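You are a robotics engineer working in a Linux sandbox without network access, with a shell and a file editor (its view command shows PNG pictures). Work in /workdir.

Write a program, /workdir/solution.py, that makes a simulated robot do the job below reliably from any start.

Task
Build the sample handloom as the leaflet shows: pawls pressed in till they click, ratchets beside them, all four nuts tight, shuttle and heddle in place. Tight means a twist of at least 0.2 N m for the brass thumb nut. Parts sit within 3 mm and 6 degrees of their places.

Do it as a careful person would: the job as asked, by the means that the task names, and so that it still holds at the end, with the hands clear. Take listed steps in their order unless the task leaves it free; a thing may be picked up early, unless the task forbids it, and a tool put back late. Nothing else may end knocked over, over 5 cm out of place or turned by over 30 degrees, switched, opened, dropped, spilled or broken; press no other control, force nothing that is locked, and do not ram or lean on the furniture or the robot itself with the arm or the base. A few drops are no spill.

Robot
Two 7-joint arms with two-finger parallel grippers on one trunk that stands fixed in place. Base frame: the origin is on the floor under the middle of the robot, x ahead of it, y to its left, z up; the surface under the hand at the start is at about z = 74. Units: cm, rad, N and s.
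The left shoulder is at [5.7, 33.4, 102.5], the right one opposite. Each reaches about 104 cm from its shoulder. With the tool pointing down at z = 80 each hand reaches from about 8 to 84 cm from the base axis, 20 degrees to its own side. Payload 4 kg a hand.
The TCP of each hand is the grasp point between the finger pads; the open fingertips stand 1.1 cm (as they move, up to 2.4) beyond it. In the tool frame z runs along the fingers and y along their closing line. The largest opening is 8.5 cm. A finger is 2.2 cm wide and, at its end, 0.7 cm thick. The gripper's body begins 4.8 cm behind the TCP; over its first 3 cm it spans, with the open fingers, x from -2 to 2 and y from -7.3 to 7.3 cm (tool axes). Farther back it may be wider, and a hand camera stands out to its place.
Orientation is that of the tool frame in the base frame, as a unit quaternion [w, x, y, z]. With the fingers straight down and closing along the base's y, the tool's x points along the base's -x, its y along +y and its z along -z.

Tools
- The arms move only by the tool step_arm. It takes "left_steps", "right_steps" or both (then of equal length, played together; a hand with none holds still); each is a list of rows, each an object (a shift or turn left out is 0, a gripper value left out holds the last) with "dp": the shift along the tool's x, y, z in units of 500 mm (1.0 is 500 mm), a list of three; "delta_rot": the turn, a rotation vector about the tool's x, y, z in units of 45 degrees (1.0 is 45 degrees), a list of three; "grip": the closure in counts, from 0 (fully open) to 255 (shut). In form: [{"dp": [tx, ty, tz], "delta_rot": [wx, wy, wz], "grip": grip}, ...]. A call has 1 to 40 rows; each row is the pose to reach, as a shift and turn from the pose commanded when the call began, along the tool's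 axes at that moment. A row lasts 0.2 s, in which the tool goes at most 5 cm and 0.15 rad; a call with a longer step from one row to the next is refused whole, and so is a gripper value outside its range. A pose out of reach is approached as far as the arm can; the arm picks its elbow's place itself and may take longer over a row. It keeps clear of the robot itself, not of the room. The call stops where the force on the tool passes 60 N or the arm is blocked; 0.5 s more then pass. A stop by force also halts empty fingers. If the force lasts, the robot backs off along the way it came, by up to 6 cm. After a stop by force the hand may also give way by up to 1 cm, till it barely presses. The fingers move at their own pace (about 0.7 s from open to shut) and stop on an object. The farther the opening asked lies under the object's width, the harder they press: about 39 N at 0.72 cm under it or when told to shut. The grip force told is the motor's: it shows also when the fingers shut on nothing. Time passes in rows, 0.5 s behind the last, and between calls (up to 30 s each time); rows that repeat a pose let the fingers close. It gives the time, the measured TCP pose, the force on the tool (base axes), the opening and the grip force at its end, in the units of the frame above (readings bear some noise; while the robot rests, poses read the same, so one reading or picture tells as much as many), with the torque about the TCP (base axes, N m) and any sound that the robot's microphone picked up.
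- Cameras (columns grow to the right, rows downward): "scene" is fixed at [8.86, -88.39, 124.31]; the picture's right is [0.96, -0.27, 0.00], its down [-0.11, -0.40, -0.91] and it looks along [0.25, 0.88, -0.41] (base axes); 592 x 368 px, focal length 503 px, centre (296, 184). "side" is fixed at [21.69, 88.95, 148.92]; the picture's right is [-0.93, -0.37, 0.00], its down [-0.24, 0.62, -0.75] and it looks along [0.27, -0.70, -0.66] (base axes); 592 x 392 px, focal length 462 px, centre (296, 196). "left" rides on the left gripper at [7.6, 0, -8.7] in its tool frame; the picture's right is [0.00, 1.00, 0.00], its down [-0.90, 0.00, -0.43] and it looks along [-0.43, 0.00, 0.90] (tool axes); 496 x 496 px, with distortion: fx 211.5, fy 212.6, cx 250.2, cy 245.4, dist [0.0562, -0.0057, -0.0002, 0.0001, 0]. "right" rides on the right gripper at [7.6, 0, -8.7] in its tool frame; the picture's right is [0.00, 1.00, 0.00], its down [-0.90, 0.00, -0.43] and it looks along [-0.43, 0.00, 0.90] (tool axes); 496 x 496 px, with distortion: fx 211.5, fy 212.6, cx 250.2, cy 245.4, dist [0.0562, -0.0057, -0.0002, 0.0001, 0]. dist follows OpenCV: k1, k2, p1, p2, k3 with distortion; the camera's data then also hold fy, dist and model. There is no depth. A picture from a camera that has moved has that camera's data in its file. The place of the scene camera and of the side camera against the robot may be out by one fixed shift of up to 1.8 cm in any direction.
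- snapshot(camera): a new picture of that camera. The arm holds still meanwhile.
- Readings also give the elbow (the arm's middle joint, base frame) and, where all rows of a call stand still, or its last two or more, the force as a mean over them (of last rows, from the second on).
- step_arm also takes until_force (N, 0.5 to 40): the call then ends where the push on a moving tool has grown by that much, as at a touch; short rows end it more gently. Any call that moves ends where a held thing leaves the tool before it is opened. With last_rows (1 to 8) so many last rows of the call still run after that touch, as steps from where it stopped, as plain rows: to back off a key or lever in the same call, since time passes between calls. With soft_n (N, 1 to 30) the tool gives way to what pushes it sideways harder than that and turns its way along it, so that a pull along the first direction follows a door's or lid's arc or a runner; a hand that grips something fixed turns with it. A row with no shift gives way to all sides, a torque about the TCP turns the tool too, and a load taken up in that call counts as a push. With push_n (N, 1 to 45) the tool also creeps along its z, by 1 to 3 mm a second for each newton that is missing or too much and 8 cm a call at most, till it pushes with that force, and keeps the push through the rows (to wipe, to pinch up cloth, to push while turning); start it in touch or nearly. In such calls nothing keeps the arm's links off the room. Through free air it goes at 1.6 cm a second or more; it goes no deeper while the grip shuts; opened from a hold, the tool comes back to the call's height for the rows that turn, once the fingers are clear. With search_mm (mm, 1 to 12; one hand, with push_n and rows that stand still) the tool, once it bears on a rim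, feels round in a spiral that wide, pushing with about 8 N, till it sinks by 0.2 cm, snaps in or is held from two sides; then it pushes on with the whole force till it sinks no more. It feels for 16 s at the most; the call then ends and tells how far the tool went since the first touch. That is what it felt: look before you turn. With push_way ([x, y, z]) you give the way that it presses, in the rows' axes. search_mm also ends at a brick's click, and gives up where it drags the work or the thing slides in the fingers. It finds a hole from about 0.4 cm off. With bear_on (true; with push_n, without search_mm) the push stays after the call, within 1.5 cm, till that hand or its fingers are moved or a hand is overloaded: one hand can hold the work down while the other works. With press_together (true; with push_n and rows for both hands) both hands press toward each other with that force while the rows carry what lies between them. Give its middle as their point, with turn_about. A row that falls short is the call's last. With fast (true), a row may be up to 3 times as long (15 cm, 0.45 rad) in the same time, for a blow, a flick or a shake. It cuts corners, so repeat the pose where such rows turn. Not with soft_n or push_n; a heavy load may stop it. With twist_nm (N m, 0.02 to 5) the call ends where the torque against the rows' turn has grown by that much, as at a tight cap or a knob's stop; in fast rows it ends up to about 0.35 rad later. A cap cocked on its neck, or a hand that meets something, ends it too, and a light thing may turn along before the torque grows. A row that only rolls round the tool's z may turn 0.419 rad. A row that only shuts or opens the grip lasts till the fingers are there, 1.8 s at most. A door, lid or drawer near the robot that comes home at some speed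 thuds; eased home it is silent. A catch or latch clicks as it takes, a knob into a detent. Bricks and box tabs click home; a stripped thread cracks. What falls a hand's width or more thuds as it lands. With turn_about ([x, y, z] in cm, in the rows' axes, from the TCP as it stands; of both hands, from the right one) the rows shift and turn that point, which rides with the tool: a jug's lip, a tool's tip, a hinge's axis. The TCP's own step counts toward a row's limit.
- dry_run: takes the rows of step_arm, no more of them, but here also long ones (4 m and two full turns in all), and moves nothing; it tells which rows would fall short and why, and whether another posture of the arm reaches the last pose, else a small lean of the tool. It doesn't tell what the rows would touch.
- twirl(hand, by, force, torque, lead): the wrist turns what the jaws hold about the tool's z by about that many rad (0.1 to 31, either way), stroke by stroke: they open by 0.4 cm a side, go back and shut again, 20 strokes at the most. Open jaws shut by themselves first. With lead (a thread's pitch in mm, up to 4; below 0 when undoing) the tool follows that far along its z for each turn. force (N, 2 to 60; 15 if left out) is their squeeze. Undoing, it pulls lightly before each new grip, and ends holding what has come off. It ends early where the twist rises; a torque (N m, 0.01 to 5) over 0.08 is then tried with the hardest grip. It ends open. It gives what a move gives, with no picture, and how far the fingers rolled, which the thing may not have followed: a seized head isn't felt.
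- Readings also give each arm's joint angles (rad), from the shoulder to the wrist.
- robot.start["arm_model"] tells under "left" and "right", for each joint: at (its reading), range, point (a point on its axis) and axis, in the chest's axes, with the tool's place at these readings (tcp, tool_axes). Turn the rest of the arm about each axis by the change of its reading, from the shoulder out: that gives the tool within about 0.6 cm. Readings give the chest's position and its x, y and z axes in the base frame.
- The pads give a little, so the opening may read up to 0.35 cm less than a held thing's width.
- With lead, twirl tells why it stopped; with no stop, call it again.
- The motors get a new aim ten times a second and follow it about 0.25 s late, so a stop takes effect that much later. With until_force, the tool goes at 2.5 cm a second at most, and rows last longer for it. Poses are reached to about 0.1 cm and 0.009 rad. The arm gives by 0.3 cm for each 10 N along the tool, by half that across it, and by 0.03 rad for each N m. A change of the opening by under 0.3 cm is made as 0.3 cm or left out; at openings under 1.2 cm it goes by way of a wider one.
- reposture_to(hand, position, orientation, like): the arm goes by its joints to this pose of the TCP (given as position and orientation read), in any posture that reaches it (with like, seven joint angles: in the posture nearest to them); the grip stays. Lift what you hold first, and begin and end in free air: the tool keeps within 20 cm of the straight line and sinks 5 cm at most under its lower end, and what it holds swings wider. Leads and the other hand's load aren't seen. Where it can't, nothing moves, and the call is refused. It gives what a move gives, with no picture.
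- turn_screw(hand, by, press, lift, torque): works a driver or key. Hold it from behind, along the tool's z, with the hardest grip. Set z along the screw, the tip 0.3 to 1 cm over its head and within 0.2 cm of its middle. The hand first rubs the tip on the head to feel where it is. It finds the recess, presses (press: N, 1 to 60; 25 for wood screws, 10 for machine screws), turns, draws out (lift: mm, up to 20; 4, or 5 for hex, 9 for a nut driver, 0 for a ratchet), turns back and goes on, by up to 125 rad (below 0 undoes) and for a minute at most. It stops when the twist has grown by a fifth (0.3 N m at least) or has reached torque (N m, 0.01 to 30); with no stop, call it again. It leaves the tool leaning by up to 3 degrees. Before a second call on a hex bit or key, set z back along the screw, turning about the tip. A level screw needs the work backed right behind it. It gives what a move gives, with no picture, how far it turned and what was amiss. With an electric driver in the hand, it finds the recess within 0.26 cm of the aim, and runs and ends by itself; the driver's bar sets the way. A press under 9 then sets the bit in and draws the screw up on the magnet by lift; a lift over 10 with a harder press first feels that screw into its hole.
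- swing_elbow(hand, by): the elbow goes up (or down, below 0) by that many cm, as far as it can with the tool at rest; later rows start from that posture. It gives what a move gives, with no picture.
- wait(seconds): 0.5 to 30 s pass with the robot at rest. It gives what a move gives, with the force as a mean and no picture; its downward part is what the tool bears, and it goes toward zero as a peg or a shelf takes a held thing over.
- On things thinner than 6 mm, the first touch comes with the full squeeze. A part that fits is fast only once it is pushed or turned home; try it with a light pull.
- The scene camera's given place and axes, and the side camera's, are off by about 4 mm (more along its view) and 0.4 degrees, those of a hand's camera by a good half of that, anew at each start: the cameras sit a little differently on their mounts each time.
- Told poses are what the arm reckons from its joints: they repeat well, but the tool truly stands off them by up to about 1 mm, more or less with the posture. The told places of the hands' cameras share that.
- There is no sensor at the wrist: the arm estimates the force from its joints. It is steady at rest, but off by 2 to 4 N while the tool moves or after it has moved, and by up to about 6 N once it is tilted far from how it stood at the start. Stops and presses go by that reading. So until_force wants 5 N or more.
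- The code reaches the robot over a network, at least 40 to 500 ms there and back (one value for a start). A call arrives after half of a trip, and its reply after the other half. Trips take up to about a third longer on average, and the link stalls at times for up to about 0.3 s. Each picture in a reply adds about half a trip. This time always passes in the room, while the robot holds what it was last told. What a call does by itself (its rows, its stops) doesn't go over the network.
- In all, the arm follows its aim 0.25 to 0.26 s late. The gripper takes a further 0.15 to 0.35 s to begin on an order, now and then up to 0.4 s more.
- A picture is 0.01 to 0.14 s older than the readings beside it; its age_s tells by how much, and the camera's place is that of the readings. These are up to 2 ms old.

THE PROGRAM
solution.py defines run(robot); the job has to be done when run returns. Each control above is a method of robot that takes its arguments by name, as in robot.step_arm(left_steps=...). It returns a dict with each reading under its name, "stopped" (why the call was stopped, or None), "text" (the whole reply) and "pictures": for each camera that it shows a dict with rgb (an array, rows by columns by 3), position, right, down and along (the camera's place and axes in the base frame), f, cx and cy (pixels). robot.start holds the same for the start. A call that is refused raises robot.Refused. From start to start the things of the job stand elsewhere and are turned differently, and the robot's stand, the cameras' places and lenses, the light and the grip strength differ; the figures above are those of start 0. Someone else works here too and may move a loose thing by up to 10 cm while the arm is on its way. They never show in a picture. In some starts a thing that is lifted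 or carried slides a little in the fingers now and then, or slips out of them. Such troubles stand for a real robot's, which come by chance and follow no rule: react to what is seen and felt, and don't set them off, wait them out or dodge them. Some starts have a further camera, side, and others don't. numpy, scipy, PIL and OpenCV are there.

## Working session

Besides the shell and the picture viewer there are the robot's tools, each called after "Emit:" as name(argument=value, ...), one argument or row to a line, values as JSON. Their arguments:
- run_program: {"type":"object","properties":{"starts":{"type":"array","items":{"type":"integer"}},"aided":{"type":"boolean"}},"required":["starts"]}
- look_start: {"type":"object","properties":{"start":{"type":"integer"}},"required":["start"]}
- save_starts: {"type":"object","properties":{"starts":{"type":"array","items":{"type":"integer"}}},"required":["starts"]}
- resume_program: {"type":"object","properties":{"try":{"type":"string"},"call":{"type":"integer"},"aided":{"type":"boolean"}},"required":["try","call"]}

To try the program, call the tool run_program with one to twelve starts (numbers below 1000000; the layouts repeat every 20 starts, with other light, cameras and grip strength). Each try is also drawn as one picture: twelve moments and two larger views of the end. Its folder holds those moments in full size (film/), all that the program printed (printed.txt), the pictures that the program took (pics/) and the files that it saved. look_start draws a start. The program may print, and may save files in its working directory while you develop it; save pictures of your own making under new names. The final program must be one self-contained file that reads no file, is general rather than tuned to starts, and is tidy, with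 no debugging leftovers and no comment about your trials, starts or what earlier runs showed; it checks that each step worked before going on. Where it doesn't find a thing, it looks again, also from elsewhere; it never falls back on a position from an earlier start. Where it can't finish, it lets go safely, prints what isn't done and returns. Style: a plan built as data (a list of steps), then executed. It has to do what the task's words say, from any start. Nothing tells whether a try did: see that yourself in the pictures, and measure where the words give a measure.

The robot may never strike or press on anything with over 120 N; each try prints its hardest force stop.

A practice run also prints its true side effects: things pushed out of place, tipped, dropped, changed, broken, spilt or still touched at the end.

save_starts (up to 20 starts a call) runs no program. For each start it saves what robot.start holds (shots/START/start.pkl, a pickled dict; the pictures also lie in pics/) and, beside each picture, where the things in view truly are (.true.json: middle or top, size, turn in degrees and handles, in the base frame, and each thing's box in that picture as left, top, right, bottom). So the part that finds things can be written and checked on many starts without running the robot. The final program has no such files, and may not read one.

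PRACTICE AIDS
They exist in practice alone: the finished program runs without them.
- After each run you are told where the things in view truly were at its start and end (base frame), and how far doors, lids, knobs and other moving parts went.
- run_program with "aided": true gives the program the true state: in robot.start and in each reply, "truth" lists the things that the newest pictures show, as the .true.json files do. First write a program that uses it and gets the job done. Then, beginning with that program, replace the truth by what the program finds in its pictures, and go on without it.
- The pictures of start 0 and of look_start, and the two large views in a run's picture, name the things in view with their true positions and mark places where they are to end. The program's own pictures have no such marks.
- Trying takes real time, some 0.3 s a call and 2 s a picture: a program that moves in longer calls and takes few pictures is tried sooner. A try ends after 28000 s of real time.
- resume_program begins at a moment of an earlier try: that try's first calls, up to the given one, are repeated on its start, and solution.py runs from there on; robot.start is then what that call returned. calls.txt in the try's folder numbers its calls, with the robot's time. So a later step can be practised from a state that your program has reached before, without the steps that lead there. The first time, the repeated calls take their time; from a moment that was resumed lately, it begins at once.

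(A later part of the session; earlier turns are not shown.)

```bash
cd /workdir; cat src/a_geom.py src/b_kit.py
```

```text
"""Builds the sample handloom from its kit with two arms and their hand cameras.

Lengths are in cm, angles in degrees unless named otherwise; a pose is a 4 x 4 matrix.
"""
import copy
import functools
import itertools
from dataclasses import dataclass, field

import cv2
import numpy as np
from scipy import ndimage
from scipy.spatial.transform import Rotation

# ---------------------------------------------------------------- poses and solids

X, Y, Z = np.eye(3)
norm = np.linalg.norm
inv = np.linalg.inv


def unit(v):
    return v / np.maximum(norm(v, axis=-1, keepdims=True), 1e-9)


def shift(*xyz):
    T = np.eye(4)
    T[:3, 3] = np.ravel(xyz)
    return T


def spin(rotvec):
    T = np.eye(4)
    T[:3, :3] = cv2.Rodrigues(np.asarray(rotvec, float))[0]
    return T


def turn(axis, degrees):
    return spin(np.radians(degrees) * np.asarray(axis, float))


def frame(origin, y, z):
    """The pose with this origin and z axis whose y axis is nearest to y."""
    T = shift(origin)
    z = unit(np.asarray(z, float))
    x = unit(np.cross(y, z))
    T[:3, :3] = np.column_stack([x, np.cross(z, x), z])
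    return T


def apply(T, points):
    return np.asarray(points) @ T[:3, :3].T + T[:3, 3]


def rotvec_between(A, B):
    """The turn from A to B about A's axes, in rad."""
    return Rotation.from_matrix(A[:3, :3].T @ B[:3, :3]).as_rotvec()


def gap(A, B):
    """Distance and angle between two poses."""
    return norm(A[:3, 3] - B[:3, 3]), np.degrees(norm(rotvec_between(A, B)))


def blend(A, B, share):
    T = A @ spin(share * rotvec_between(A, B))
    T[:3, 3] = A[:3, 3] + share * (B[:3, 3] - A[:3, 3])
    return T


def nudged(T, twist):
    """T turned about its own origin (rad) and shifted, both along the room's axes."""
    out = spin(twist[:3]) @ T
    out[:3, 3] = T[:3, 3] + twist[3:]
    return out


def at_height(T, z):
    return shift(0, 0, z - T[2, 3]) @ T


def tilt_of(axis):
    return np.degrees(np.arccos(np.clip(axis[2], -1, 1)))


class Solids:
    """A union of boxes and of rods (cylinders along their own z)."""

    def __init__(self, poses=(), halves=(), is_rod=()):
        self.poses = np.asarray(poses, float).reshape(-1, 4, 4)
        self.halves = np.asarray(halves, float).reshape(-1, 3)
        self.is_rod = np.asarray(is_rod, bool)

    def __len__(self):
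        return len(self.halves)

    def __add__(self, other):
        return Solids(np.concatenate([self.poses, other.poses]), np.concatenate([self.halves, other.halves]),
                      np.concatenate([self.is_rod, other.is_rod]))

    def __getitem__(self, keep):
        return Solids(self.poses[keep], self.halves[keep], self.is_rod[keep])

    def moved(self, T):
        return Solids(T @ self.poses, self.halves, self.is_rod)

    def local(self, points):
        return (points[None] - self.poses[:, None, :3, 3]) @ self.poses[:, :3, :3]

    def distances(self, points):
        """Signed distance from each solid (rows) to each point (columns)."""
        p = np.abs(self.local(np.atleast_2d(points)))
        q = p - self.halves[:, None]
        rod = self.is_rod
        q[rod, :, 0] = np.hypot(p[rod, :, 0], p[rod, :, 1]) - self.halves[rod, :1]
        q[rod, :, 1] = -1e3
        return np.sqrt((np.maximum(q, 0) ** 2).sum(2)) + np.minimum(q.max(2), 0)

    def distance(self, points):
        return self.distances(points).min(0, initial=1e3)

    def floors(self, wanted=True):
        """The wide flat solids that things lie on, or all the others."""
        return self[(self.halves[:, :2].min(1) > 15) == wanted]

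    def near(self, point, radius):
        return self[self.distances(point)[:, 0] < radius]

    def room(self, points, extra=0.0, enough=2.5):
        """The least distance from the points to a solid, less their extra; larger ones count as enough."""
        low, high = points.min(0), points.max(0)
        reach = np.einsum("nij,nj->ni", np.abs(self.poses[:, :3, :3]), self.halves) + enough + np.max(extra)
        centres = self.poses[:, :3, 3]
        close = ((centres + reach > low) & (centres - reach < high)).all(1)
        if not close.any():
            return enough
        inside = ((points > (centres - reach)[close].min(0)) & (points < (centres + reach)[close].max(0))).all(1)
        return (self[close].distance(points[inside]) - (extra + np.zeros(len(points)))[inside]).min(initial=enough)

    def hides(self, points, eye, slack=0.03):
        """Which points a solid hides from the eye."""
        eyes = self.local(eye[None])[:, 0]
        along = (self.poses[:, :3, 3] - eye) @ unit(points - eye).T
        i, j = np.nonzero(along ** 2 > (eyes ** 2 - (self.halves + 0.2) ** 2).sum(1)[:, None])
        o = np.einsum("ni,nij->jn", points[j] - self.poses[i, :3, 3], self.poses[i, :3, :3])
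        d, half = eyes[i].T - o, self.halves[i].T - slack
        d[np.abs(d) < 1e-9] = 1e-9
        a, b = (-half - o) / d, (half - o) / d
        enter, leave = np.minimum(a, b).max(0, initial=0), np.maximum(a, b).min(0, initial=1)
        nearest = np.clip(-(o * d)[:2].sum(0) / (d * d)[:2].sum(0), enter, leave)
        hit = (enter < leave) & (~self.is_rod[i] | (norm((o + nearest * d)[:2], axis=0) < half[0]))
        return np.bincount(j[hit], minlength=len(points)) > 0

    def skin(self, step):
        """Points on the outside, about a step apart."""
        out = []
        for T, half, rod in zip(self.poses, self.halves, self.is_rod):
            axes = [np.linspace(-h, h, int(np.ceil(2 * h / step)) + 1) for h in half]
            p = np.stack(np.meshgrid(*axes), -1).reshape(-1, 3)
            p = p[(np.abs(p) > half - 1e-6).any(1)]
            if rod:
                p[:, :2] = unit(p[:, :2]) * np.abs(p[:, :2]).max(1, keepdims=True)
            out.append(apply(T, p))
        out = np.concatenate(out)
        return out[self.distance(out) > -0.05]


def union(items):
    return sum(items, Solids())


def span(extent):
    return np.array([-extent, extent] if np.isscalar(extent) else sorted(extent), float)


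def box(x, y, z):
    """A box from its extents, each a pair of limits or a half width."""
    limits = np.array([span(x), span(y), span(z)])
    return Solids(shift(limits.mean(1)), np.diff(limits)[:, 0] / 2, [False])


def rod(axis, extent, radius, through=(0, 0, 0)):
    low, high = span(extent)
    T = frame(np.add(through, axis * (low + high) / 2), np.roll(axis, -1), axis)
    return Solids(T, [radius, radius, (high - low) / 2], [True])


def bar(a, b, half_x, half_y):
    """A box from point a to point b, both in a plane of constant x."""
    a, b = np.array(a, float), np.array(b, float)
    return Solids(frame((a + b) / 2, np.cross(b - a, X), b - a), [half_x, half_y, norm(b - a) / 2], [False])


def circle(T, radius, step):
    angle = np.linspace(0, 2 * np.pi, max(12, int(2 * np.pi * radius / step)), endpoint=False)
    c, s, o = np.cos(angle), np.sin(angle), np.zeros_like(angle)
    return apply(T, radius * np.c_[c, s, o]), np.c_[-s, c, o] @ T[:3, :3].T


def holes(radius, *centres):
    return [circle(shift(centre), radius, 0.1) for centre in centres]


def ring(quarter, z, step):
    """Points and tangents of a level outline that is the same in all four quarters, from the corners of one."""
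    points, tangents = [], []
    for signs in itertools.product((-1, 1), repeat=2):
        corners = np.c_[np.multiply(quarter, signs), np.full(len(quarter), z)]
        for a, b in zip(corners, corners[1:]):
            count = max(3, round(norm(b - a) / step))
            points.append(a + np.outer((np.arange(count) + 0.5) / count, b - a))
            tangents.append(np.tile(unit(b - a), (count, 1)))
    return np.concatenate(points), np.concatenate(tangents)


class Shape:
    """A rigid thing: its solids, and points on their edges and on further lines that mark it."""

    def __init__(self, solids, marks=(), step=0.35, sharp=True):
        self.solids, self.step = solids, step
        self.skin = solids.skin(0.6)
        self.size = norm(self.skin, axis=1).max()
        extents = np.ptp(self.skin, axis=0)
        self.long_axis = np.eye(3)[extents.argmax()] * (extents.max() > max(20, 2 * np.median(extents)))
        found = list(marks) + [self._edges_of(i) for i in range(len(solids)) if sharp]
        self.points, self.tangents = (np.concatenate(column) for column in zip(*found))

    @staticmethod
    def joined(members):
        """One shape from several, each given with its pose."""
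        whole = copy.copy(members[0][0])
        whole.solids = union(shape.solids.moved(T) for shape, T in members)
        whole.points = np.concatenate([apply(T, shape.points) for shape, T in members])
        whole.tangents = np.concatenate([shape.tangents @ T[:3, :3].T for shape, T in members])
        return whole

    def slides(self):
        """Shifts along a long shape, which its long edges hardly show."""
        return [shift(step * self.long_axis) for step in (-1.8, -0.9, 0.9, 1.8) if self.long_axis.any()]

    def _edges_of(self, i):
        T, half = self.solids.poses[i], self.solids.halves[i]
        if self.solids.is_rod[i]:
            ends = [circle(T @ shift(0, 0, side * half[2]), half[0], self.step) for side in (-1, 1)]
            return [np.concatenate(column) for column in zip(*ends)]
        points, tangents = [], []
        for a, sb, sc in itertools.product(range(3), (-1, 1), (-1, 1)):
            b, c = (a + 1) % 3, (a + 2) % 3
            count = max(1, round(2 * half[a] / self.step))
            p = np.zeros((count, 3))
            p[:, a] = half[a] * ((2 * np.arange(count) + 1) / count - 1)
            p[:, b], p[:, c] = sb * half[b], sc * half[c]
            p = apply(T, p)
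            filled = sum(self.solids.distance(p + 0.01 * (u * T[:3, b] + v * T[:3, c])) < 0
                         for u, v in itertools.product((-1, 1), repeat=2))
            p = p[filled % 2 == 1]
            points.append(p)
            tangents.append(np.tile(T[:3, a], (len(p), 1)))
        return np.concatenate(points), np.concatenate(tangents)

    def outline(self, eye):
        """Edge points and their tangents that show from the eye, in the shape's frame."""
        points, tangents = [self.points], [self.tangents]
        rods = self.solids[self.solids.is_rod]
        for T, (radius, _, half), e in zip(rods.poses, rods.halves, rods.local(eye[None])[:, 0]):
            count = max(1, round(2 * half / self.step))
            z = half * ((2 * np.arange(count) + 1) / count - 1)
            spread = np.arccos(min(1, radius / max(norm(e[:2]), 1e-6)))
            for angle in np.arctan2(e[1], e[0]) + np.array([-spread, spread]):
                points.append(apply(T, np.outer(z, Z) + radius * np.array([np.cos(angle), np.sin(angle), 0])))
                tangents.append(np.tile(T[:3, 2], (count, 1)))
        points, tangents = np.concatenate(points), np.concatenate(tangents)
        shows = ~self.solids.hides(points, eye, 0.01)
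        return points[shows], tangents[shows]


# ---------------------------------------------------------------- the kit and the hand

TABLE_Z = 74.0
STUD_X, STUD_Y, STUD_TOP = 7.2, 11.5, 8.2
SOCKET_X, SOCKET_Y = 7.06, -14.15
AXLE_X, SHUTTLE_X = 10.0, -3.8
BASE_THICK, BOARD_THICK = 1.6, 0.8
BASE_Z = TABLE_Z + BOARD_THICK + BASE_THICK
SIDES = (-1, 1)


def make_base():
    z = (-BASE_THICK, 0)
    socket = (SOCKET_Y - 0.63, SOCKET_Y + 0.63)
    solids = box(12.5, (8.5, 13.2), z) + box(12.5, (-8.5, socket[1]), z) + box(12.5, (socket[0], -15.65), z)
    solids += box(SOCKET_X - 0.63, socket, z)
    for s in SIDES:
        solids += box((7 * s, 12.5 * s), 8.5, z) + box(((SOCKET_X + 0.63) * s, 12.5 * s), socket, z)
        solids += union(rod(Z, (0, STUD_TOP), 0.3, (s * STUD_X, t * STUD_Y, 0)) for t in SIDES)
    return Shape(solids, step=0.6)


def make_cheek():
    solids = box(12.2, 1, (-2.5, 1.0))
    for s in SIDES:
        for x0, x1, top in ((1.25, 2.35, 2.5), (2.35, 5.27, 1.9), (5.27, 9.37, 2.5), (9.37, 10.63, 1.65), (10.63, 12.2, 2.5)):
            solids += box((s * x0, s * x1), 1, (1.0, top))
        solids += box(1.25, (0.57 * s, s), (1.0, 2.5))
    return Shape(solids, holes(0.36, (-STUD_X, 0, 2.5), (STUD_X, 0, 2.5)), step=0.5)


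def make_beam():
    sections = (((13.45, 12.8), 1.08), ((12.8, -13.3), 0.59), (10.4, 1.25), (8.6, 1.53),
                ((-13.3, -14.5), 2.1), ((-14.5, -16.35), 1.42))
    return Shape(union(rod(Y, extent, radius) for extent, radius in sections), step=0.5)


def make_bearing():
    solids = box(2.9, 1, (-0.4, 0.7)) + box((-2.9, 0.3), 1, (-0.7, -0.4)) + box((1.7, 2.9), 1, (-0.7, -0.4))
    return Shape(solids, holes(0.36, (-1.8, 0, -0.7), (-1.8, 0, 0.7)))


def make_post():
    solids = box(1.15, 0.45, (-2.7, -1.4)) + box(1.8, 1, (-1.4, -0.3)) + box(1.8, (0.55, 1), (-0.3, 2.7))
    return Shape(solids + union(box((0.68 * s, 1.8 * s), (-1, 0.55), (-0.3, 2.7)) for s in SIDES))


def make_heddle():
    solids = union(box(0.6, 11.95, (3.0 * s, 4.4 * s)) + box(0.6, (10.15 * s, 11.95 * s), 3.0) for s in SIDES)
    joints = [ring(((0, y), (0.6, y)), 4.4, 0.15) for y in (10.15, 11.95)]
    return Shape(solids + box(0.03, 10.15, 3.0), joints, step=0.6)


def make_shuttle():
    stick, yarn = ((1.3, 0), (1.3, 13.2), (0.6, 13.2), (0, 12.72)), ((1.08, 0), (1.08, 8.3), (0.72, 10), (0, 10))
    edges = [ring(quarter, s * z, 0.7) for quarter, z in ((stick, 0.22), (yarn, 0.3)) for s in SIDES]
    return Shape(box(1.3, 13.2, 0.22) + box(0.7, 9, 0.55), edges, sharp=False)


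BASE, CHEEK, BEAM, BEARING = make_base(), make_cheek(), make_beam(), make_bearing()
POST, HEDDLE, SHUTTLE = make_post(), make_heddle(), make_shuttle()
PAWL = Shape(box(0.6, 0.6, 3.0))
NUT = Shape(rod(Z, 0.8, 1.33), holes(0.29, (0, 0, -0.8), (0, 0, 0.8)), step=0.25)

# The tray that the kit comes on and what stands round it, from the middle of the base's top as it is laid out.
TABLE = box(90, 120, (-12, TABLE_Z - BASE_Z))
BOARD = box((-20.85, 14.05), (-45.75, 42.25), (TABLE_Z - BASE_Z, -BASE_THICK))
HOLDERS = union(box(half_x, half_y, (-BASE_THICK, top)).moved(shift(x, y, 0)) for x, y, half_x, half_y, top in (
    (10, 33.7, 2.25, 1.2, 0), (10, 39.2, 2.25, 1.2, 0), (-17, -6.8, 1.3, 1.3, 0), (-17, -12.8, 1.3, 1.3, 0),
    (0, 27.2, 7, 0.35, 0), (0, 29.2, 7, 0.35, 0), (-11.3, -35.8, 0.5, 1.75, -0.3), (11.3, -35.8, 0.5, 1.75, -0.3),
    (-16.3, -21.2, 0.5, 1.6, 0.9), (6.7, -21.2, 0.5, 1.6, 0.9), (-16.3, -28.9, 0.5, 1.6, 0.9), (6.7, -28.9, 0.5, 1.6, 0.9)))
LEAFLET = box((0, 16), (-24.5, 18.5), (-2, 31)).moved(shift(15.3, 0, -2.2) @ turn(Y, 29.4)) + box((24, 48), (-24.5, 18.5), (-3, 10))
RAGS = box((8, 29), (46, 68), (-3, 0.6)) + box((10, 29), (-49.5, -68), (-3, 0))


def finger_tip(opening):
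    """How far the fingertips stand beyond the TCP."""
    return np.sqrt(5.75 ** 2 - (opening / 2 - 0.57) ** 2) - 3.3


def pads(opening):
    tip = finger_tip(opening)
    return union(box(1.1, (s * opening / 2, s * (opening / 2 + 0.75)), (tip - 3.8, tip)) for s in SIDES)


def links(opening):
    """The links that carry the pads, in the tool's frame."""
    tip, pad = finger_tip(opening), opening / 2
    knuckle = np.interp(opening, (0, 4, 8.5), (-6.4, -7.3, -8.8))
    out = Solids()
    for s in SIDES:
        joint = (0, s * (pad + 2.55), tip - 5.1)
        out += bar((0, s * (pad + 0.6), tip - 3.6), joint, 1.4, 0.55)
        out += bar((0, s * (pad + 0.75), tip - 4.1), (0, s * 1.3, -7.8), 1.95, 0.6)
        out += bar(joint, (0, s * 6.1, knuckle), 1.4, 0.55)
    return out


PALM = box(3.0, 3.8, (-6.3, -9)) + box(1.4, 6.7, (-7.5, -9.5)) + rod(Z, (-8, -14), 3.8)
WRIST = (rod(Z, (-14, -34), 4.7) + box((3.5, 10.3), 1.8, (-7.8, -13)) + box((4, 7.5), 4.6, (-14, -18.5))
         + box((-6, -3.5), 2.2, (-8, -13)))
BODY_SKIN = (PALM + WRIST).skin(1.6)


def gripper(opening):
    return pads(opening) + links(opening) + PALM


@functools.lru_cache(None)
def hand_skin(opening):
    """Points on the hand, and the extra room that each wants: none at the pads, most at the wrist."""
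    groups = (pads(opening).skin(0.45), 0), (links(opening).skin(0.9), 0.15), (BODY_SKIN, 0.9)
    return np.concatenate([p for p, _ in groups]), np.concatenate([np.full(len(p), extra) for p, extra in groups])
```

```bash
cd /workdir; cat src/c_vision.py
```

```text
# ---------------------------------------------------------------- pictures and edge fitting

class View:
    """One picture with its camera. The mount is the camera's measured error on its bracket."""

    def __init__(self, picture, mount=None, blockers=Solids()):
        self.rgb = picture["rgb"]
        self.smooth = cv2.GaussianBlur(self.rgb.astype(np.float32), (0, 0), 0.7)
        self.told = frame(picture["position"], picture["down"], picture["along"])
        self.mount = np.eye(4) if mount is None else mount
        self.blockers, self.likelihoods = blockers, None
        self.focal = np.array([picture["f"], picture.get("fy", picture["f"])])
        self.centre = np.array([picture["cx"], picture["cy"]]) - 0.5
        self.k1, self.k2 = picture.get("dist", (0, 0))[:2]

    @property
    def pose(self):
        return self.told @ self.mount

    @property
    def eye(self):
        return self.pose[:3, 3]

    def moved(self, T):
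        view = copy.copy(self)
        view.told, view.blockers = T @ self.told, self.blockers.moved(T)
        return view

    def project(self, points):
        T = self.pose
        c = (points - T[:3, 3]) @ T[:3, :3]
        xy = c[..., :2] / np.maximum(c[..., 2:], 0.1)
        r2 = np.minimum((xy ** 2).sum(-1, keepdims=True), 4)
        return xy * (1 + self.k1 * r2 + self.k2 * r2 ** 2) * self.focal + self.centre

    def rays(self, pixels):
        xy = seen = (np.asarray(pixels, float) - self.centre) / self.focal
        for _ in range(6):
            r2 = (xy ** 2).sum(-1, keepdims=True)
            xy = seen / (1 + self.k1 * r2 + self.k2 * r2 ** 2)
        return unit(np.concatenate([xy, np.ones_like(r2)], -1) @ self.pose[:3, :3].T)

    def on_plane(self, pixels, z):
        rays = self.rays(pixels)
        return self.eye + rays * (z - self.eye[2]) / np.minimum(rays[..., 2:], -1e-3)

    def shows(self, points, others=Solids()):
        """Which points lie in the picture with nothing in front of them."""
        pixels = self.project(points)
        ok = ((pixels > 10) & (pixels < np.array(self.rgb.shape[1::-1]) - 11)).all(-1)
        ok[ok] = ~self.blockers.hides(points[ok], self.eye, -0.15)
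        ok[ok] = ~others.hides(points[ok], self.eye, 0.06)
        return ok

    def sample(self, pixels, image=None):
        image = self.smooth if image is None else image
        flat = np.float32(pixels).reshape(-1, 2)
        padded = np.concatenate([flat, np.zeros((-len(flat) % 256 + 256, 2), np.float32)]).reshape(-1, 256, 2)
        values = cv2.remap(image, padded, None, cv2.INTER_LINEAR, borderMode=cv2.BORDER_CONSTANT)
        return values.reshape(-1, *image.shape[2:])[:len(flat)].reshape(pixels.shape[:-1] + image.shape[2:])


@dataclass
class Edges:
    """A shape's edge points in one picture, and the nearest edge of the picture across each."""
    points: np.ndarray
    pixels: np.ndarray
    slopes: np.ndarray
    misses: np.ndarray
    strengths: np.ndarray


def match_edges(view, shape, T, others, reach):
    points, tangents = shape.outline(apply(inv(T), view.eye))
    points, tangents = apply(T, points), tangents @ T[:3, :3].T
    keep = norm(np.cross(tangents, unit(points - view.eye)), axis=1) > 0.25
    keep[keep] = view.shows(points[keep], others)
    points, tangents = points[keep], tangents[keep]
    pixels = view.project(points)
    along = unit(view.project(points + 0.01 * tangents) - pixels)
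    across = along[:, ::-1] * (1, -1)
    slopes = np.stack([((view.project(points + 0.01 * axis) - pixels) * across).sum(1) for axis in (X, Y, Z)], 1) * 100
    offsets = np.arange(-reach - 1.5, reach + 1.6, 0.5)
    line = pixels[:, None] + offsets[:, None] * across[:, None]
    profile = sum(view.sample(line + side * along[:, None]) for side in (-1.2, 0, 1.2)) / 3
    change = norm(profile[:, 2:] - profile[:, :-2], axis=2)
    contrast = change / (20 + profile[:, 1:-1].mean(2))
    peak = (change[:, 1:-1] >= change[:, :-2]) & (change[:, 1:-1] > change[:, 2:])
    merit = peak * np.sqrt(np.minimum(contrast[:, 1:-1], 0.3)) * np.exp(-0.5 * (offsets[2:-2] / reach * 1.3) ** 2)
    rows, best = np.arange(len(points)), merit.argmax(1) + 1
    a, b, c = (change[rows, best + k] for k in (-1, 0, 1))
    fine = np.clip(0.25 * (a - c) / np.minimum(a - 2 * b + c, -1e-6), -0.25, 0.25)
    strengths = np.clip((contrast[rows, best] - 0.025) / 0.06, 0, 1) * (merit.max(1) > 0)
    return Edges(points, pixels, slopes, offsets[best + 1] + fine, strengths)


def trust(edges, reach):
    return edges.strengths / (1 + (edges.misses / (0.1 * reach ** 2 + 0.3)) ** 2) ** 2


def leeway(turn_deg, shift_cm, T=np.eye(4)):
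    """The weight that holds a fit near its first guess, from spreads about and along T's axes."""
    weights = np.zeros((6, 6))
    for at, spread in ((0, np.radians(turn_deg)), (3, shift_cm)):
        weights[at:at + 3, at:at + 3] = T[:3, :3] @ np.diag(np.ones(3) / np.square(spread)) @ T[:3, :3].T
    return weights


FREE = leeway(30, 2)
ON_BASE_LEVEL = leeway((0.002, 0.002, 5), (1, 1, 0.002))
EDGE_NOISE = 1.0


@dataclass
class Fit:
    pose: np.ndarray
    support: float
    count: int
    merit: float = 0.0


def twist_between(A, B):
    return np.r_[A[:3, :3] @ rotvec_between(A, B), B[:3, 3] - A[:3, 3]]


def fit_pose(views, shape, guess, others=Solids(), hold=FREE, reaches=(6, 4, 3, 2, 2), start=None):
    """Moves the shape from the guess till its edges lie on those of the pictures."""
    T = guess if start is None else start
    for reach in reaches:
        normal, pull = hold.copy(), -hold @ twist_between(guess, T)
        for view in views:
            edges = match_edges(view, shape, T, others, reach)
            rows = np.c_[np.cross(edges.points - T[:3, 3], edges.slopes), edges.slopes]
            weighted = rows.T * trust(edges, reach) / EDGE_NOISE ** 2
            normal += weighted @ rows
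            pull += weighted @ edges.misses
        T = nudged(T, np.linalg.solve(normal, pull))
    return rate_pose(views, shape, T, others)


def rate_pose(views, shape, T, others=Solids()):
    """The share of the shape's edge points that lie on edges of the pictures.

    Of a long shape, the few edges that fix it lengthwise count as much as all the others.
    """
    found = [match_edges(view, shape, T, others, 2) for view in views]
    hits = np.concatenate([edges.strengths * np.exp(-0.5 * (edges.misses / 0.8) ** 2) for edges in found])
    support = hits.sum() / (len(hits) + 3)
    if shape.long_axis.any():
        across = (unit(np.concatenate([edges.slopes for edges in found])) @ T[:3, :3] @ shape.long_axis) ** 2
        support = (support + hits @ across / (across.sum() + 2)) / 2
    return Fit(T, support, len(hits))


def fit_mount(views, shape, T, others, height_spread):
    """Finds a hand camera's error on its bracket from pictures of one level thing. Returns its pose."""
    first, hold = T, np.zeros((12, 12))
    hold[:6, :6], hold[6:, 6:] = leeway((0.03, 0.03, 20), (3, 3, height_spread)), leeway(0.15, 0.1)
    mount = views[0].mount
    for reach in (8, 8, 6, 5, 4, 3, 2, 2, 2, 2):
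        normal, pull = hold.copy(), -hold @ np.r_[twist_between(first, T), twist_between(np.eye(4), mount)]
        for view in views:
            edges = match_edges(view, shape, T, others, reach)
            axes = view.told[:3, :3]
            rows = np.c_[np.cross(edges.points - T[:3, 3], edges.slopes), edges.slopes,
                         -np.cross(edges.points - view.eye, edges.slopes) @ axes, -edges.slopes @ axes]
            weighted = rows.T * trust(edges, reach) / EDGE_NOISE ** 2
            normal += weighted @ rows
            pull += weighted @ edges.misses
        step = np.linalg.solve(normal, pull)
        T = nudged(T, step[:6])
        mount[:] = nudged(mount, step[6:])
    return T
```

```bash
cd /workdir; cat src/d_arm.py src/e_kinds.py
```

```text
# ---------------------------------------------------------------- arms

class Trouble(Exception):
    """A step did not go as meant."""


class Slipped(Trouble):
    """A part has left the fingers before its time."""


class Lost(Trouble):
    """A part is nowhere to be seen."""


class Unfinished(Exception):
    """The job cannot go on."""


DOWN = turn(Y, 180)
CAMERA = shift(7.574, 0, -8.765) @ turn(Z, 90) @ turn(X, -25.48)
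WRIST_POINT = (0, 0, -30.95)
WIDE = 8.5


class Kinematics:
    """One arm's joints, from the model that the robot gives."""

    def __init__(self, model, chest, side):
        self.zero, self.limits = np.array(model["at"]), np.array(model["range"])
        self.points = apply(chest, model["point"])
        self.axes = unit(np.array(model["axis"])) @ chest[:3, :3].T
        self.tool = chest @ frame(model["tcp"], *model["tool_axes"][1:])
        self.side, self.shoulder = side, self.points[1]

    def forward(self, q):
        """The tool's pose and the points and axes of the joints."""
        R, p, points, axes = np.eye(3), np.zeros(3), [], []
        for point, axis, angle in zip(self.points, self.axes, q - self.zero):
            points.append(R @ point + p)
            axes.append(R @ axis)
            R = R @ cv2.Rodrigues(axis * angle)[0]
            p = points[-1] - R @ point
        T = shift(p)
        T[:3, :3] = R
        return T @ self.tool, np.array(points), np.array(axes)

    def solve(self, T, q, rounds=30, elbow=None):
        """The joints nearest to q that reach T, with the third joint held at elbow if that is given."""
        q = np.array(q, float)
        free = np.ones(7)
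        if elbow is not None:
            q[2], free[2] = elbow, 0
        for _ in range(rounds):
            now, points, axes = self.forward(q)
            error = np.r_[now[:3, :3] @ cv2.Rodrigues(now[:3, :3].T @ T[:3, :3])[0][:, 0], (T - now)[:3, 3] / 30]
            if norm(error) < 2e-3:
                return q
            J = np.r_[axes.T, np.cross(axes, now[:3, 3] - points).T / 30] * free
            step = J.T @ np.linalg.solve(J @ J.T + 1e-3 * np.eye(6), error)
            q += step * min(1, 0.6 / norm(step))
            q[3] = max(q[3], 0.1)
        return None

    def margin(self, q):
        """How far the joints are from their limits and from a stretched arm, in rad."""
        return -1 if q is None else min((q - self.limits[:, 0]).min(), (self.limits[:, 1] - q).min(), q[3] - 0.12)

    def spans(self, T):
        """Whether the arm is long enough for a tool pose, and the hand then clear of the other shoulder."""
        ends = apply(T, (WRIST_POINT, (0, 0, 0)))
        apart = norm((ends - self.shoulder * (1, -1, 1))[:, :2], axis=1).min()
        return 26 < norm(ends[0] - self.shoulder) < 73.2 and apart > 30

    def posture(self, T, wanted=0.15):
        """Easy joint angles for a tool pose, elbow up and a little out; None if it is out of reach."""
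        if not self.spans(T):
            return None
        wrist = apply(T, WRIST_POINT) - self.shoulder
        bearing = np.arctan2(wrist[1], wrist[0]) * -self.side
        for elbow in (-0.6, -1.1, 0.0, -1.6):
            q = self.solve(T, (bearing - 0.1, 0.8, elbow, 1.4, 0.4, 1.2, 0.0), elbow=elbow)
            if q is not None:
                q = (q + np.pi) % (2 * np.pi) - np.pi
                if self.margin(q) > wanted:
                    return q
        return None

    def track(self, poses, q):
        """The joints at the end of a path and the least margin on the way."""
        least = 9
        for T in poses:
            q = self.solve(T, q, 10)
            least = min(least, self.margin(q))
            if q is None:
                break
        return q, least


def between(A, B, step_cm, step_deg=7.5):
    """Poses from just after A up to B."""
    distance, angle = gap(A, B)
    count = max(1, int(np.ceil(max(distance / step_cm, angle / step_deg))))
    return [blend(A, B, k / count) for k in range(1, count + 1)]


def lean_of(T):
    """The least turn that takes a tool from straight down to the way it points, as a rotation vector."""
    return unit(np.cross(-Z, T[:3, 2])) * np.radians(tilt_of(-T[:3, 2]))


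class Hand:
    """One arm with its gripper and camera, and the latest readings of them."""

    def __init__(self, robot, name):
        self.robot, self.name, self.side = robot, name, 1 if name == "left" else -1
        start = robot.start
        chest = frame(start["chest position"], *start["chest axes"][1:])
        self.arm = Kinematics(start["arm_model"][name], chest, self.side)
        self.mount = np.eye(4)
        self.offsets, self.bias, self.clicked = [np.zeros(3)], np.zeros(3), False
        self.read(start)

    def read(self, reply):
        """Takes a reply's readings. The position is brought into line with the camera's told place."""
        w, x, y, z = reply[self.name + "_orientation"]
        self.told = shift(reply[self.name + "_position"]) @ spin(Rotation.from_quat([x, y, z, w]).as_rotvec())
        self.pose = shift(np.median(self.offsets[-12:], axis=0) + self.bias) @ self.told
        self.joints = np.array(reply[self.name + "_joint angles"])
        self.opening = reply[self.name + "_grip_width"]
        self.force = np.array(reply[self.name + "_wrist_force"])
        self.clicked |= any(sound in reply.get("text", "").partition("heard")[2] for sound in ("snap", "click"))
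        self.reply = reply

    def look(self):
        view = View(self.robot.snapshot(camera=self.name)["pictures"][self.name], self.mount)
        self.offsets.append((view.told @ inv(CAMERA) - self.told)[:3, 3])
        view.told[:3, 3] += self.bias
        self.pose = view.told @ inv(CAMERA)
        view.blockers = gripper(self.opening).moved(self.pose)
        return view

    def correct(self, step, views):
        """Shifts this arm's reckoning of the room, also in the pictures that it has taken."""
        self.bias = self.bias + step
        for T in [self.pose] + [view.told for view in views]:
            T[:3, 3] += step

    def call(self, control, **arguments):
        try:
            self.read(getattr(self.robot, control)(**arguments))
        except self.robot.Refused as refusal:
            raise Trouble(f"the {self.name} arm refuses a move ({refusal})") from refusal
        return self.reply

    def play(self, poses, opening=None, **options):
        """Takes the tool through the poses, one a row. Returns why it was stopped, or None."""
        for first in range(0, len(poses), 40):
            rows = [{"dp": list(apply(inv(self.pose), T[:3, 3]) / 50),
                     "delta_rot": list(rotvec_between(self.pose, T) / (np.pi / 4))} for T in poses[first:first + 40]]
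            if opening is not None:
                rows[0]["grip"] = int(np.clip(round(255 * (1 - opening / WIDE)), 0, 255))
            self.call("step_arm", **{self.name + "_steps": rows}, **options)
            if self.reply["stopped"] or gap(self.pose, poses[first:first + 40][-1])[0] > 0.8:
                return self.reply["stopped"] or "fell short"
        return None

    def move(self, T, step_cm=4.0, **options):
        return self.play(between(self.pose, T, step_cm), **options)

    def lift(self, rise):
        return self.move(shift(0, 0, rise) @ self.pose, 1.0)

    def draw_back(self, distance):
        return self.move(self.pose @ shift(0, 0, -distance), 1.5)

    def stay(self, rows=1, opening=None, **options):
        return self.play([self.pose] * rows, opening, **options)

    def grip(self, opening):
        self.stay(1, opening)

    def press(self, force, rows=5, **options):
        """Pushes straight down with a force, whichever way the tool points."""
        self.stay(rows, push_n=force, push_way=list(-self.pose[2, :3]), **options)

    def reposture(self, T, joints):
        x, y, z, w = Rotation.from_matrix(T[:3, :3]).as_quat()
        self.call("reposture_to", hand=self.name, position=list(T[:3, 3]), orientation=[w, x, y, z], like=list(joints))

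    def crossing(self, start, goal, joints):
        """A path round the shoulder to the goal, turning the way that the wrist allows."""
        hub = self.arm.shoulder[:2]
        a, b = (complex(*(T[:2, 3] - hub)) for T in (start, goal))
        sweep = np.angle(b / a)
        change = goal[:3, :3] @ start[:3, :3].T
        yaw = np.arctan2(change[1, 0] - change[0, 1], change[0, 0] + change[1, 1])
        by_joints = -self.side * (joints - self.joints)[[0, 2, 4, 6]] @ (1, -0.7, 0.7, 1)
        yaw += 2 * np.pi * round((by_joints - yaw) / (2 * np.pi))
        lean, final = (spin(lean_of(T)) for T in (start, goal))
        level, aim = inv(lean) @ start, inv(final) @ goal
        rest = (spin(-yaw * Z) @ aim @ inv(level))[:2, 0]
        yaw += np.arctan2(rest[1], rest[0])
        length = np.hypot(abs(abs(b) - abs(a)) + abs(sweep) * max(abs(a), abs(b)), goal[2, 3] - start[2, 3])
        count = int(max(length / 4, (abs(yaw) + norm(rotvec_between(lean, final))) / 0.13)) + 1
        path = []
        for share in np.arange(1, count + 1) / count:
            T = blend(lean, final, share) @ spin(share * yaw * Z) @ level
            point = (abs(a) + share * (abs(b) - abs(a))) * np.exp(1j * (np.angle(a) + share * sweep))
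            T[:3, 3] = hub[0] + point.real, hub[1] + point.imag, start[2, 3] + share * (goal[2, 3] - start[2, 3])
            path.append(T)
        return path


# ---------------------------------------------------------------- the kinds of part

@dataclass
class Hold:
    """A way to take a part: the point between the pads, the line they close on, how far the tips may pass it."""
    point: tuple
    axis: np.ndarray
    width: float
    bites: tuple
    cost: float = 0.0


@dataclass(eq=False)
class Kind:
    """Twins are the turns that leave a part as it was, flips those that only leave it looking much the same.

    Rests are the ways it may lie, the right way up first. The core is what has the materials' colours.
    The entry is how far over its seat it first meets the loom.
    """
    name: str
    shape: Shape
    materials: dict
    twins: list
    flips: list
    rests: list
    holds: list
    entry: float = 0.0
    core: Solids = None

    def __post_init__(self):
        core = self.core or self.shape.solids
        points = np.random.default_rng(0).uniform(self.shape.skin.min(0) - 1.2, self.shape.skin.max(0) + 1.2, (9000, 3))
        distance = core.distance(points)
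        self.inside, self.around = points[distance < -0.1][:100], points[(distance > 0.45) & (distance < 1.1)][:160]
        self.outward = unit(np.column_stack([core.distance(self.around + 0.1 * axis) - core.distance(self.around)
                                             for axis in (X, Y, Z)]))
        self.ups = np.array([(rest @ twin)[2, :3] for rest in self.rests for twin in self.twins])
        self.small = self.shape.size < 10

    def tidied(self, T):
        """The same pose, with a round part spun so that its frame lies as level as it can."""
        if self.shape is BEAM:
            return frame(T[:3, 3], T[:3, 1], Z - T[2, 1] * T[:3, 1])
        if self.shape is NUT:
            axis = T[:3, 2] * np.copysign(1, T[2, 2])
            return frame(T[:3, 3], np.cross(Z, axis) if tilt_of(axis) > 0.5 else Y, axis)
        return T


def turns(axis, step):
    return [turn(axis, angle) for angle in range(0, 360, step)]


def either_end_up(poses):
    return poses + [turn(X, 180) @ T for T in poses]


SAME = [np.eye(4)]
HALF_TURNS = SAME + [turn(axis, 180) for axis in (Z, X, Y)]
ANY_FACE = SAME + [turn(X, 90), turn(X, -90), turn(Y, 90), turn(Y, -90), turn(X, 180)]
DARK = {"dark wood": 1, "pale wood": 0.04}

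BASES = Kind("base", BASE, {"pale wood": 1, "brass": 0.5}, SAME, HALF_TURNS[:2], SAME,
             [Hold((-9.75, 1, -0.8), X, 5.5, (0.3,))], core=BASE.solids[~BASE.solids.is_rod])
PAWLS = Kind("pawl", PAWL, {"red": 1, "orange": 0.3}, either_end_up(turns(Z, 90)), turns(Z, 30)[:3], ANY_FACE[:2],
             [Hold((0, 0, 0.4), Y, 1.2, (0.9, 0.3, -0.1)), Hold((0, 0, 1.7), Y, 1.2, (0.9, 0.3, -0.1, -0.4), 1)], 1.1)
CHEEKS = Kind("cheek", CHEEK, {"red wood": 1, "red": 0.8, "orange": 0.6, "dark wood": 0.5, "pale wood": 0.15},
              turns(Z, 180), HALF_TURNS[::2], ANY_FACE[:3],
              [Hold((0, 0, 1.5), Y, 2.0, (1.4, 0.8, 0.3)), Hold((4.6, 0, 0.5), Y, 2.0, (1.2,), 3),
               Hold((7.3, 0, 0.5), Y, 2.0, (1.2,), 6), Hold((0, 0, 0), Z, 5.0, (0.6,), 4)], 8.2)
CLOTH_BEAMS, WARP_BEAMS = (Kind(name, BEAM, {material: 1}, turns(Y, 10), HALF_TURNS[:2], SAME,
                                [Hold((0, -2, 0), X, 3.05, (0.9,))], 1.6, rod(Y, 8.6, 1.53))
                           for name, material in (("cloth beam", "green"), ("warp beam", "cream")))
BEARINGS = Kind("bearing block", BEARING, DARK, SAME, HALF_TURNS, ANY_FACE,
                [Hold((-1.5, 0, 0), Y, 2.0, (0.35, 0, -0.3)), Hold((-2.1, 0, 0), Y, 2.0, (0.35, 0), 0.4),
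                 Hold((0, 0, 0), Y, 2.0, (0.35, 0, -0.3), 1), Hold((1.6, 0, 0), Y, 2.0, (0.35, 0), 1.5),
                 Hold((0, 0, 0), X, 5.8, (0.35, 0, -0.3), 3)], 3.2)
NUTS = Kind("thumb nut", NUT, {"brass": 1}, either_end_up(turns(Z, 30)),
            SAME + [turn(axis, 50 * s) for axis in (X, Y) for s in SIDES], ANY_FACE[:2],
            [Hold((0, 0, 0), Y, 2.56, (0.3, 0, -0.3))], 1.8)
POSTS = Kind("heddle block", POST, DARK, SAME, [shift(0, 0, 0.65) @ T @ shift(0, 0, -0.65) for T in HALF_TURNS], ANY_FACE,
             [Hold((0, 0, 1.1), X, 3.6, (0.6, 0.2, -0.2)), Hold((0, 0, 1.1), Y, 2.0, (0.6, 0.2), 0.7),
              Hold((0, 0, -0.2), X, 3.6, (0.6, 0.2), 1), Hold((0, 0, 0), Z, 5.4, (0.6, 0.2), 2)], 1.3)
SHUTTLES = Kind("shuttle", SHUTTLE, {"orange": 1, "red wood": 0.5, "red": 0.5}, turns(Z, 180), SAME, SAME,
                [Hold((0, 0, 0), X, 2.6, (0.55, 0.3))], 0.6, box(0.95, 10, 0.5))
HEDDLES = Kind("heddle", HEDDLE, {"grey": 1, "cream": 1, "dark wood": 0.6, "pale wood": 0.15}, turns(Z, 180), SAME, SAME,
               [Hold((0, 0, 3.7), X, 1.2, (0.7,))], 3.4, box(0.5, 10.15, 3))
```

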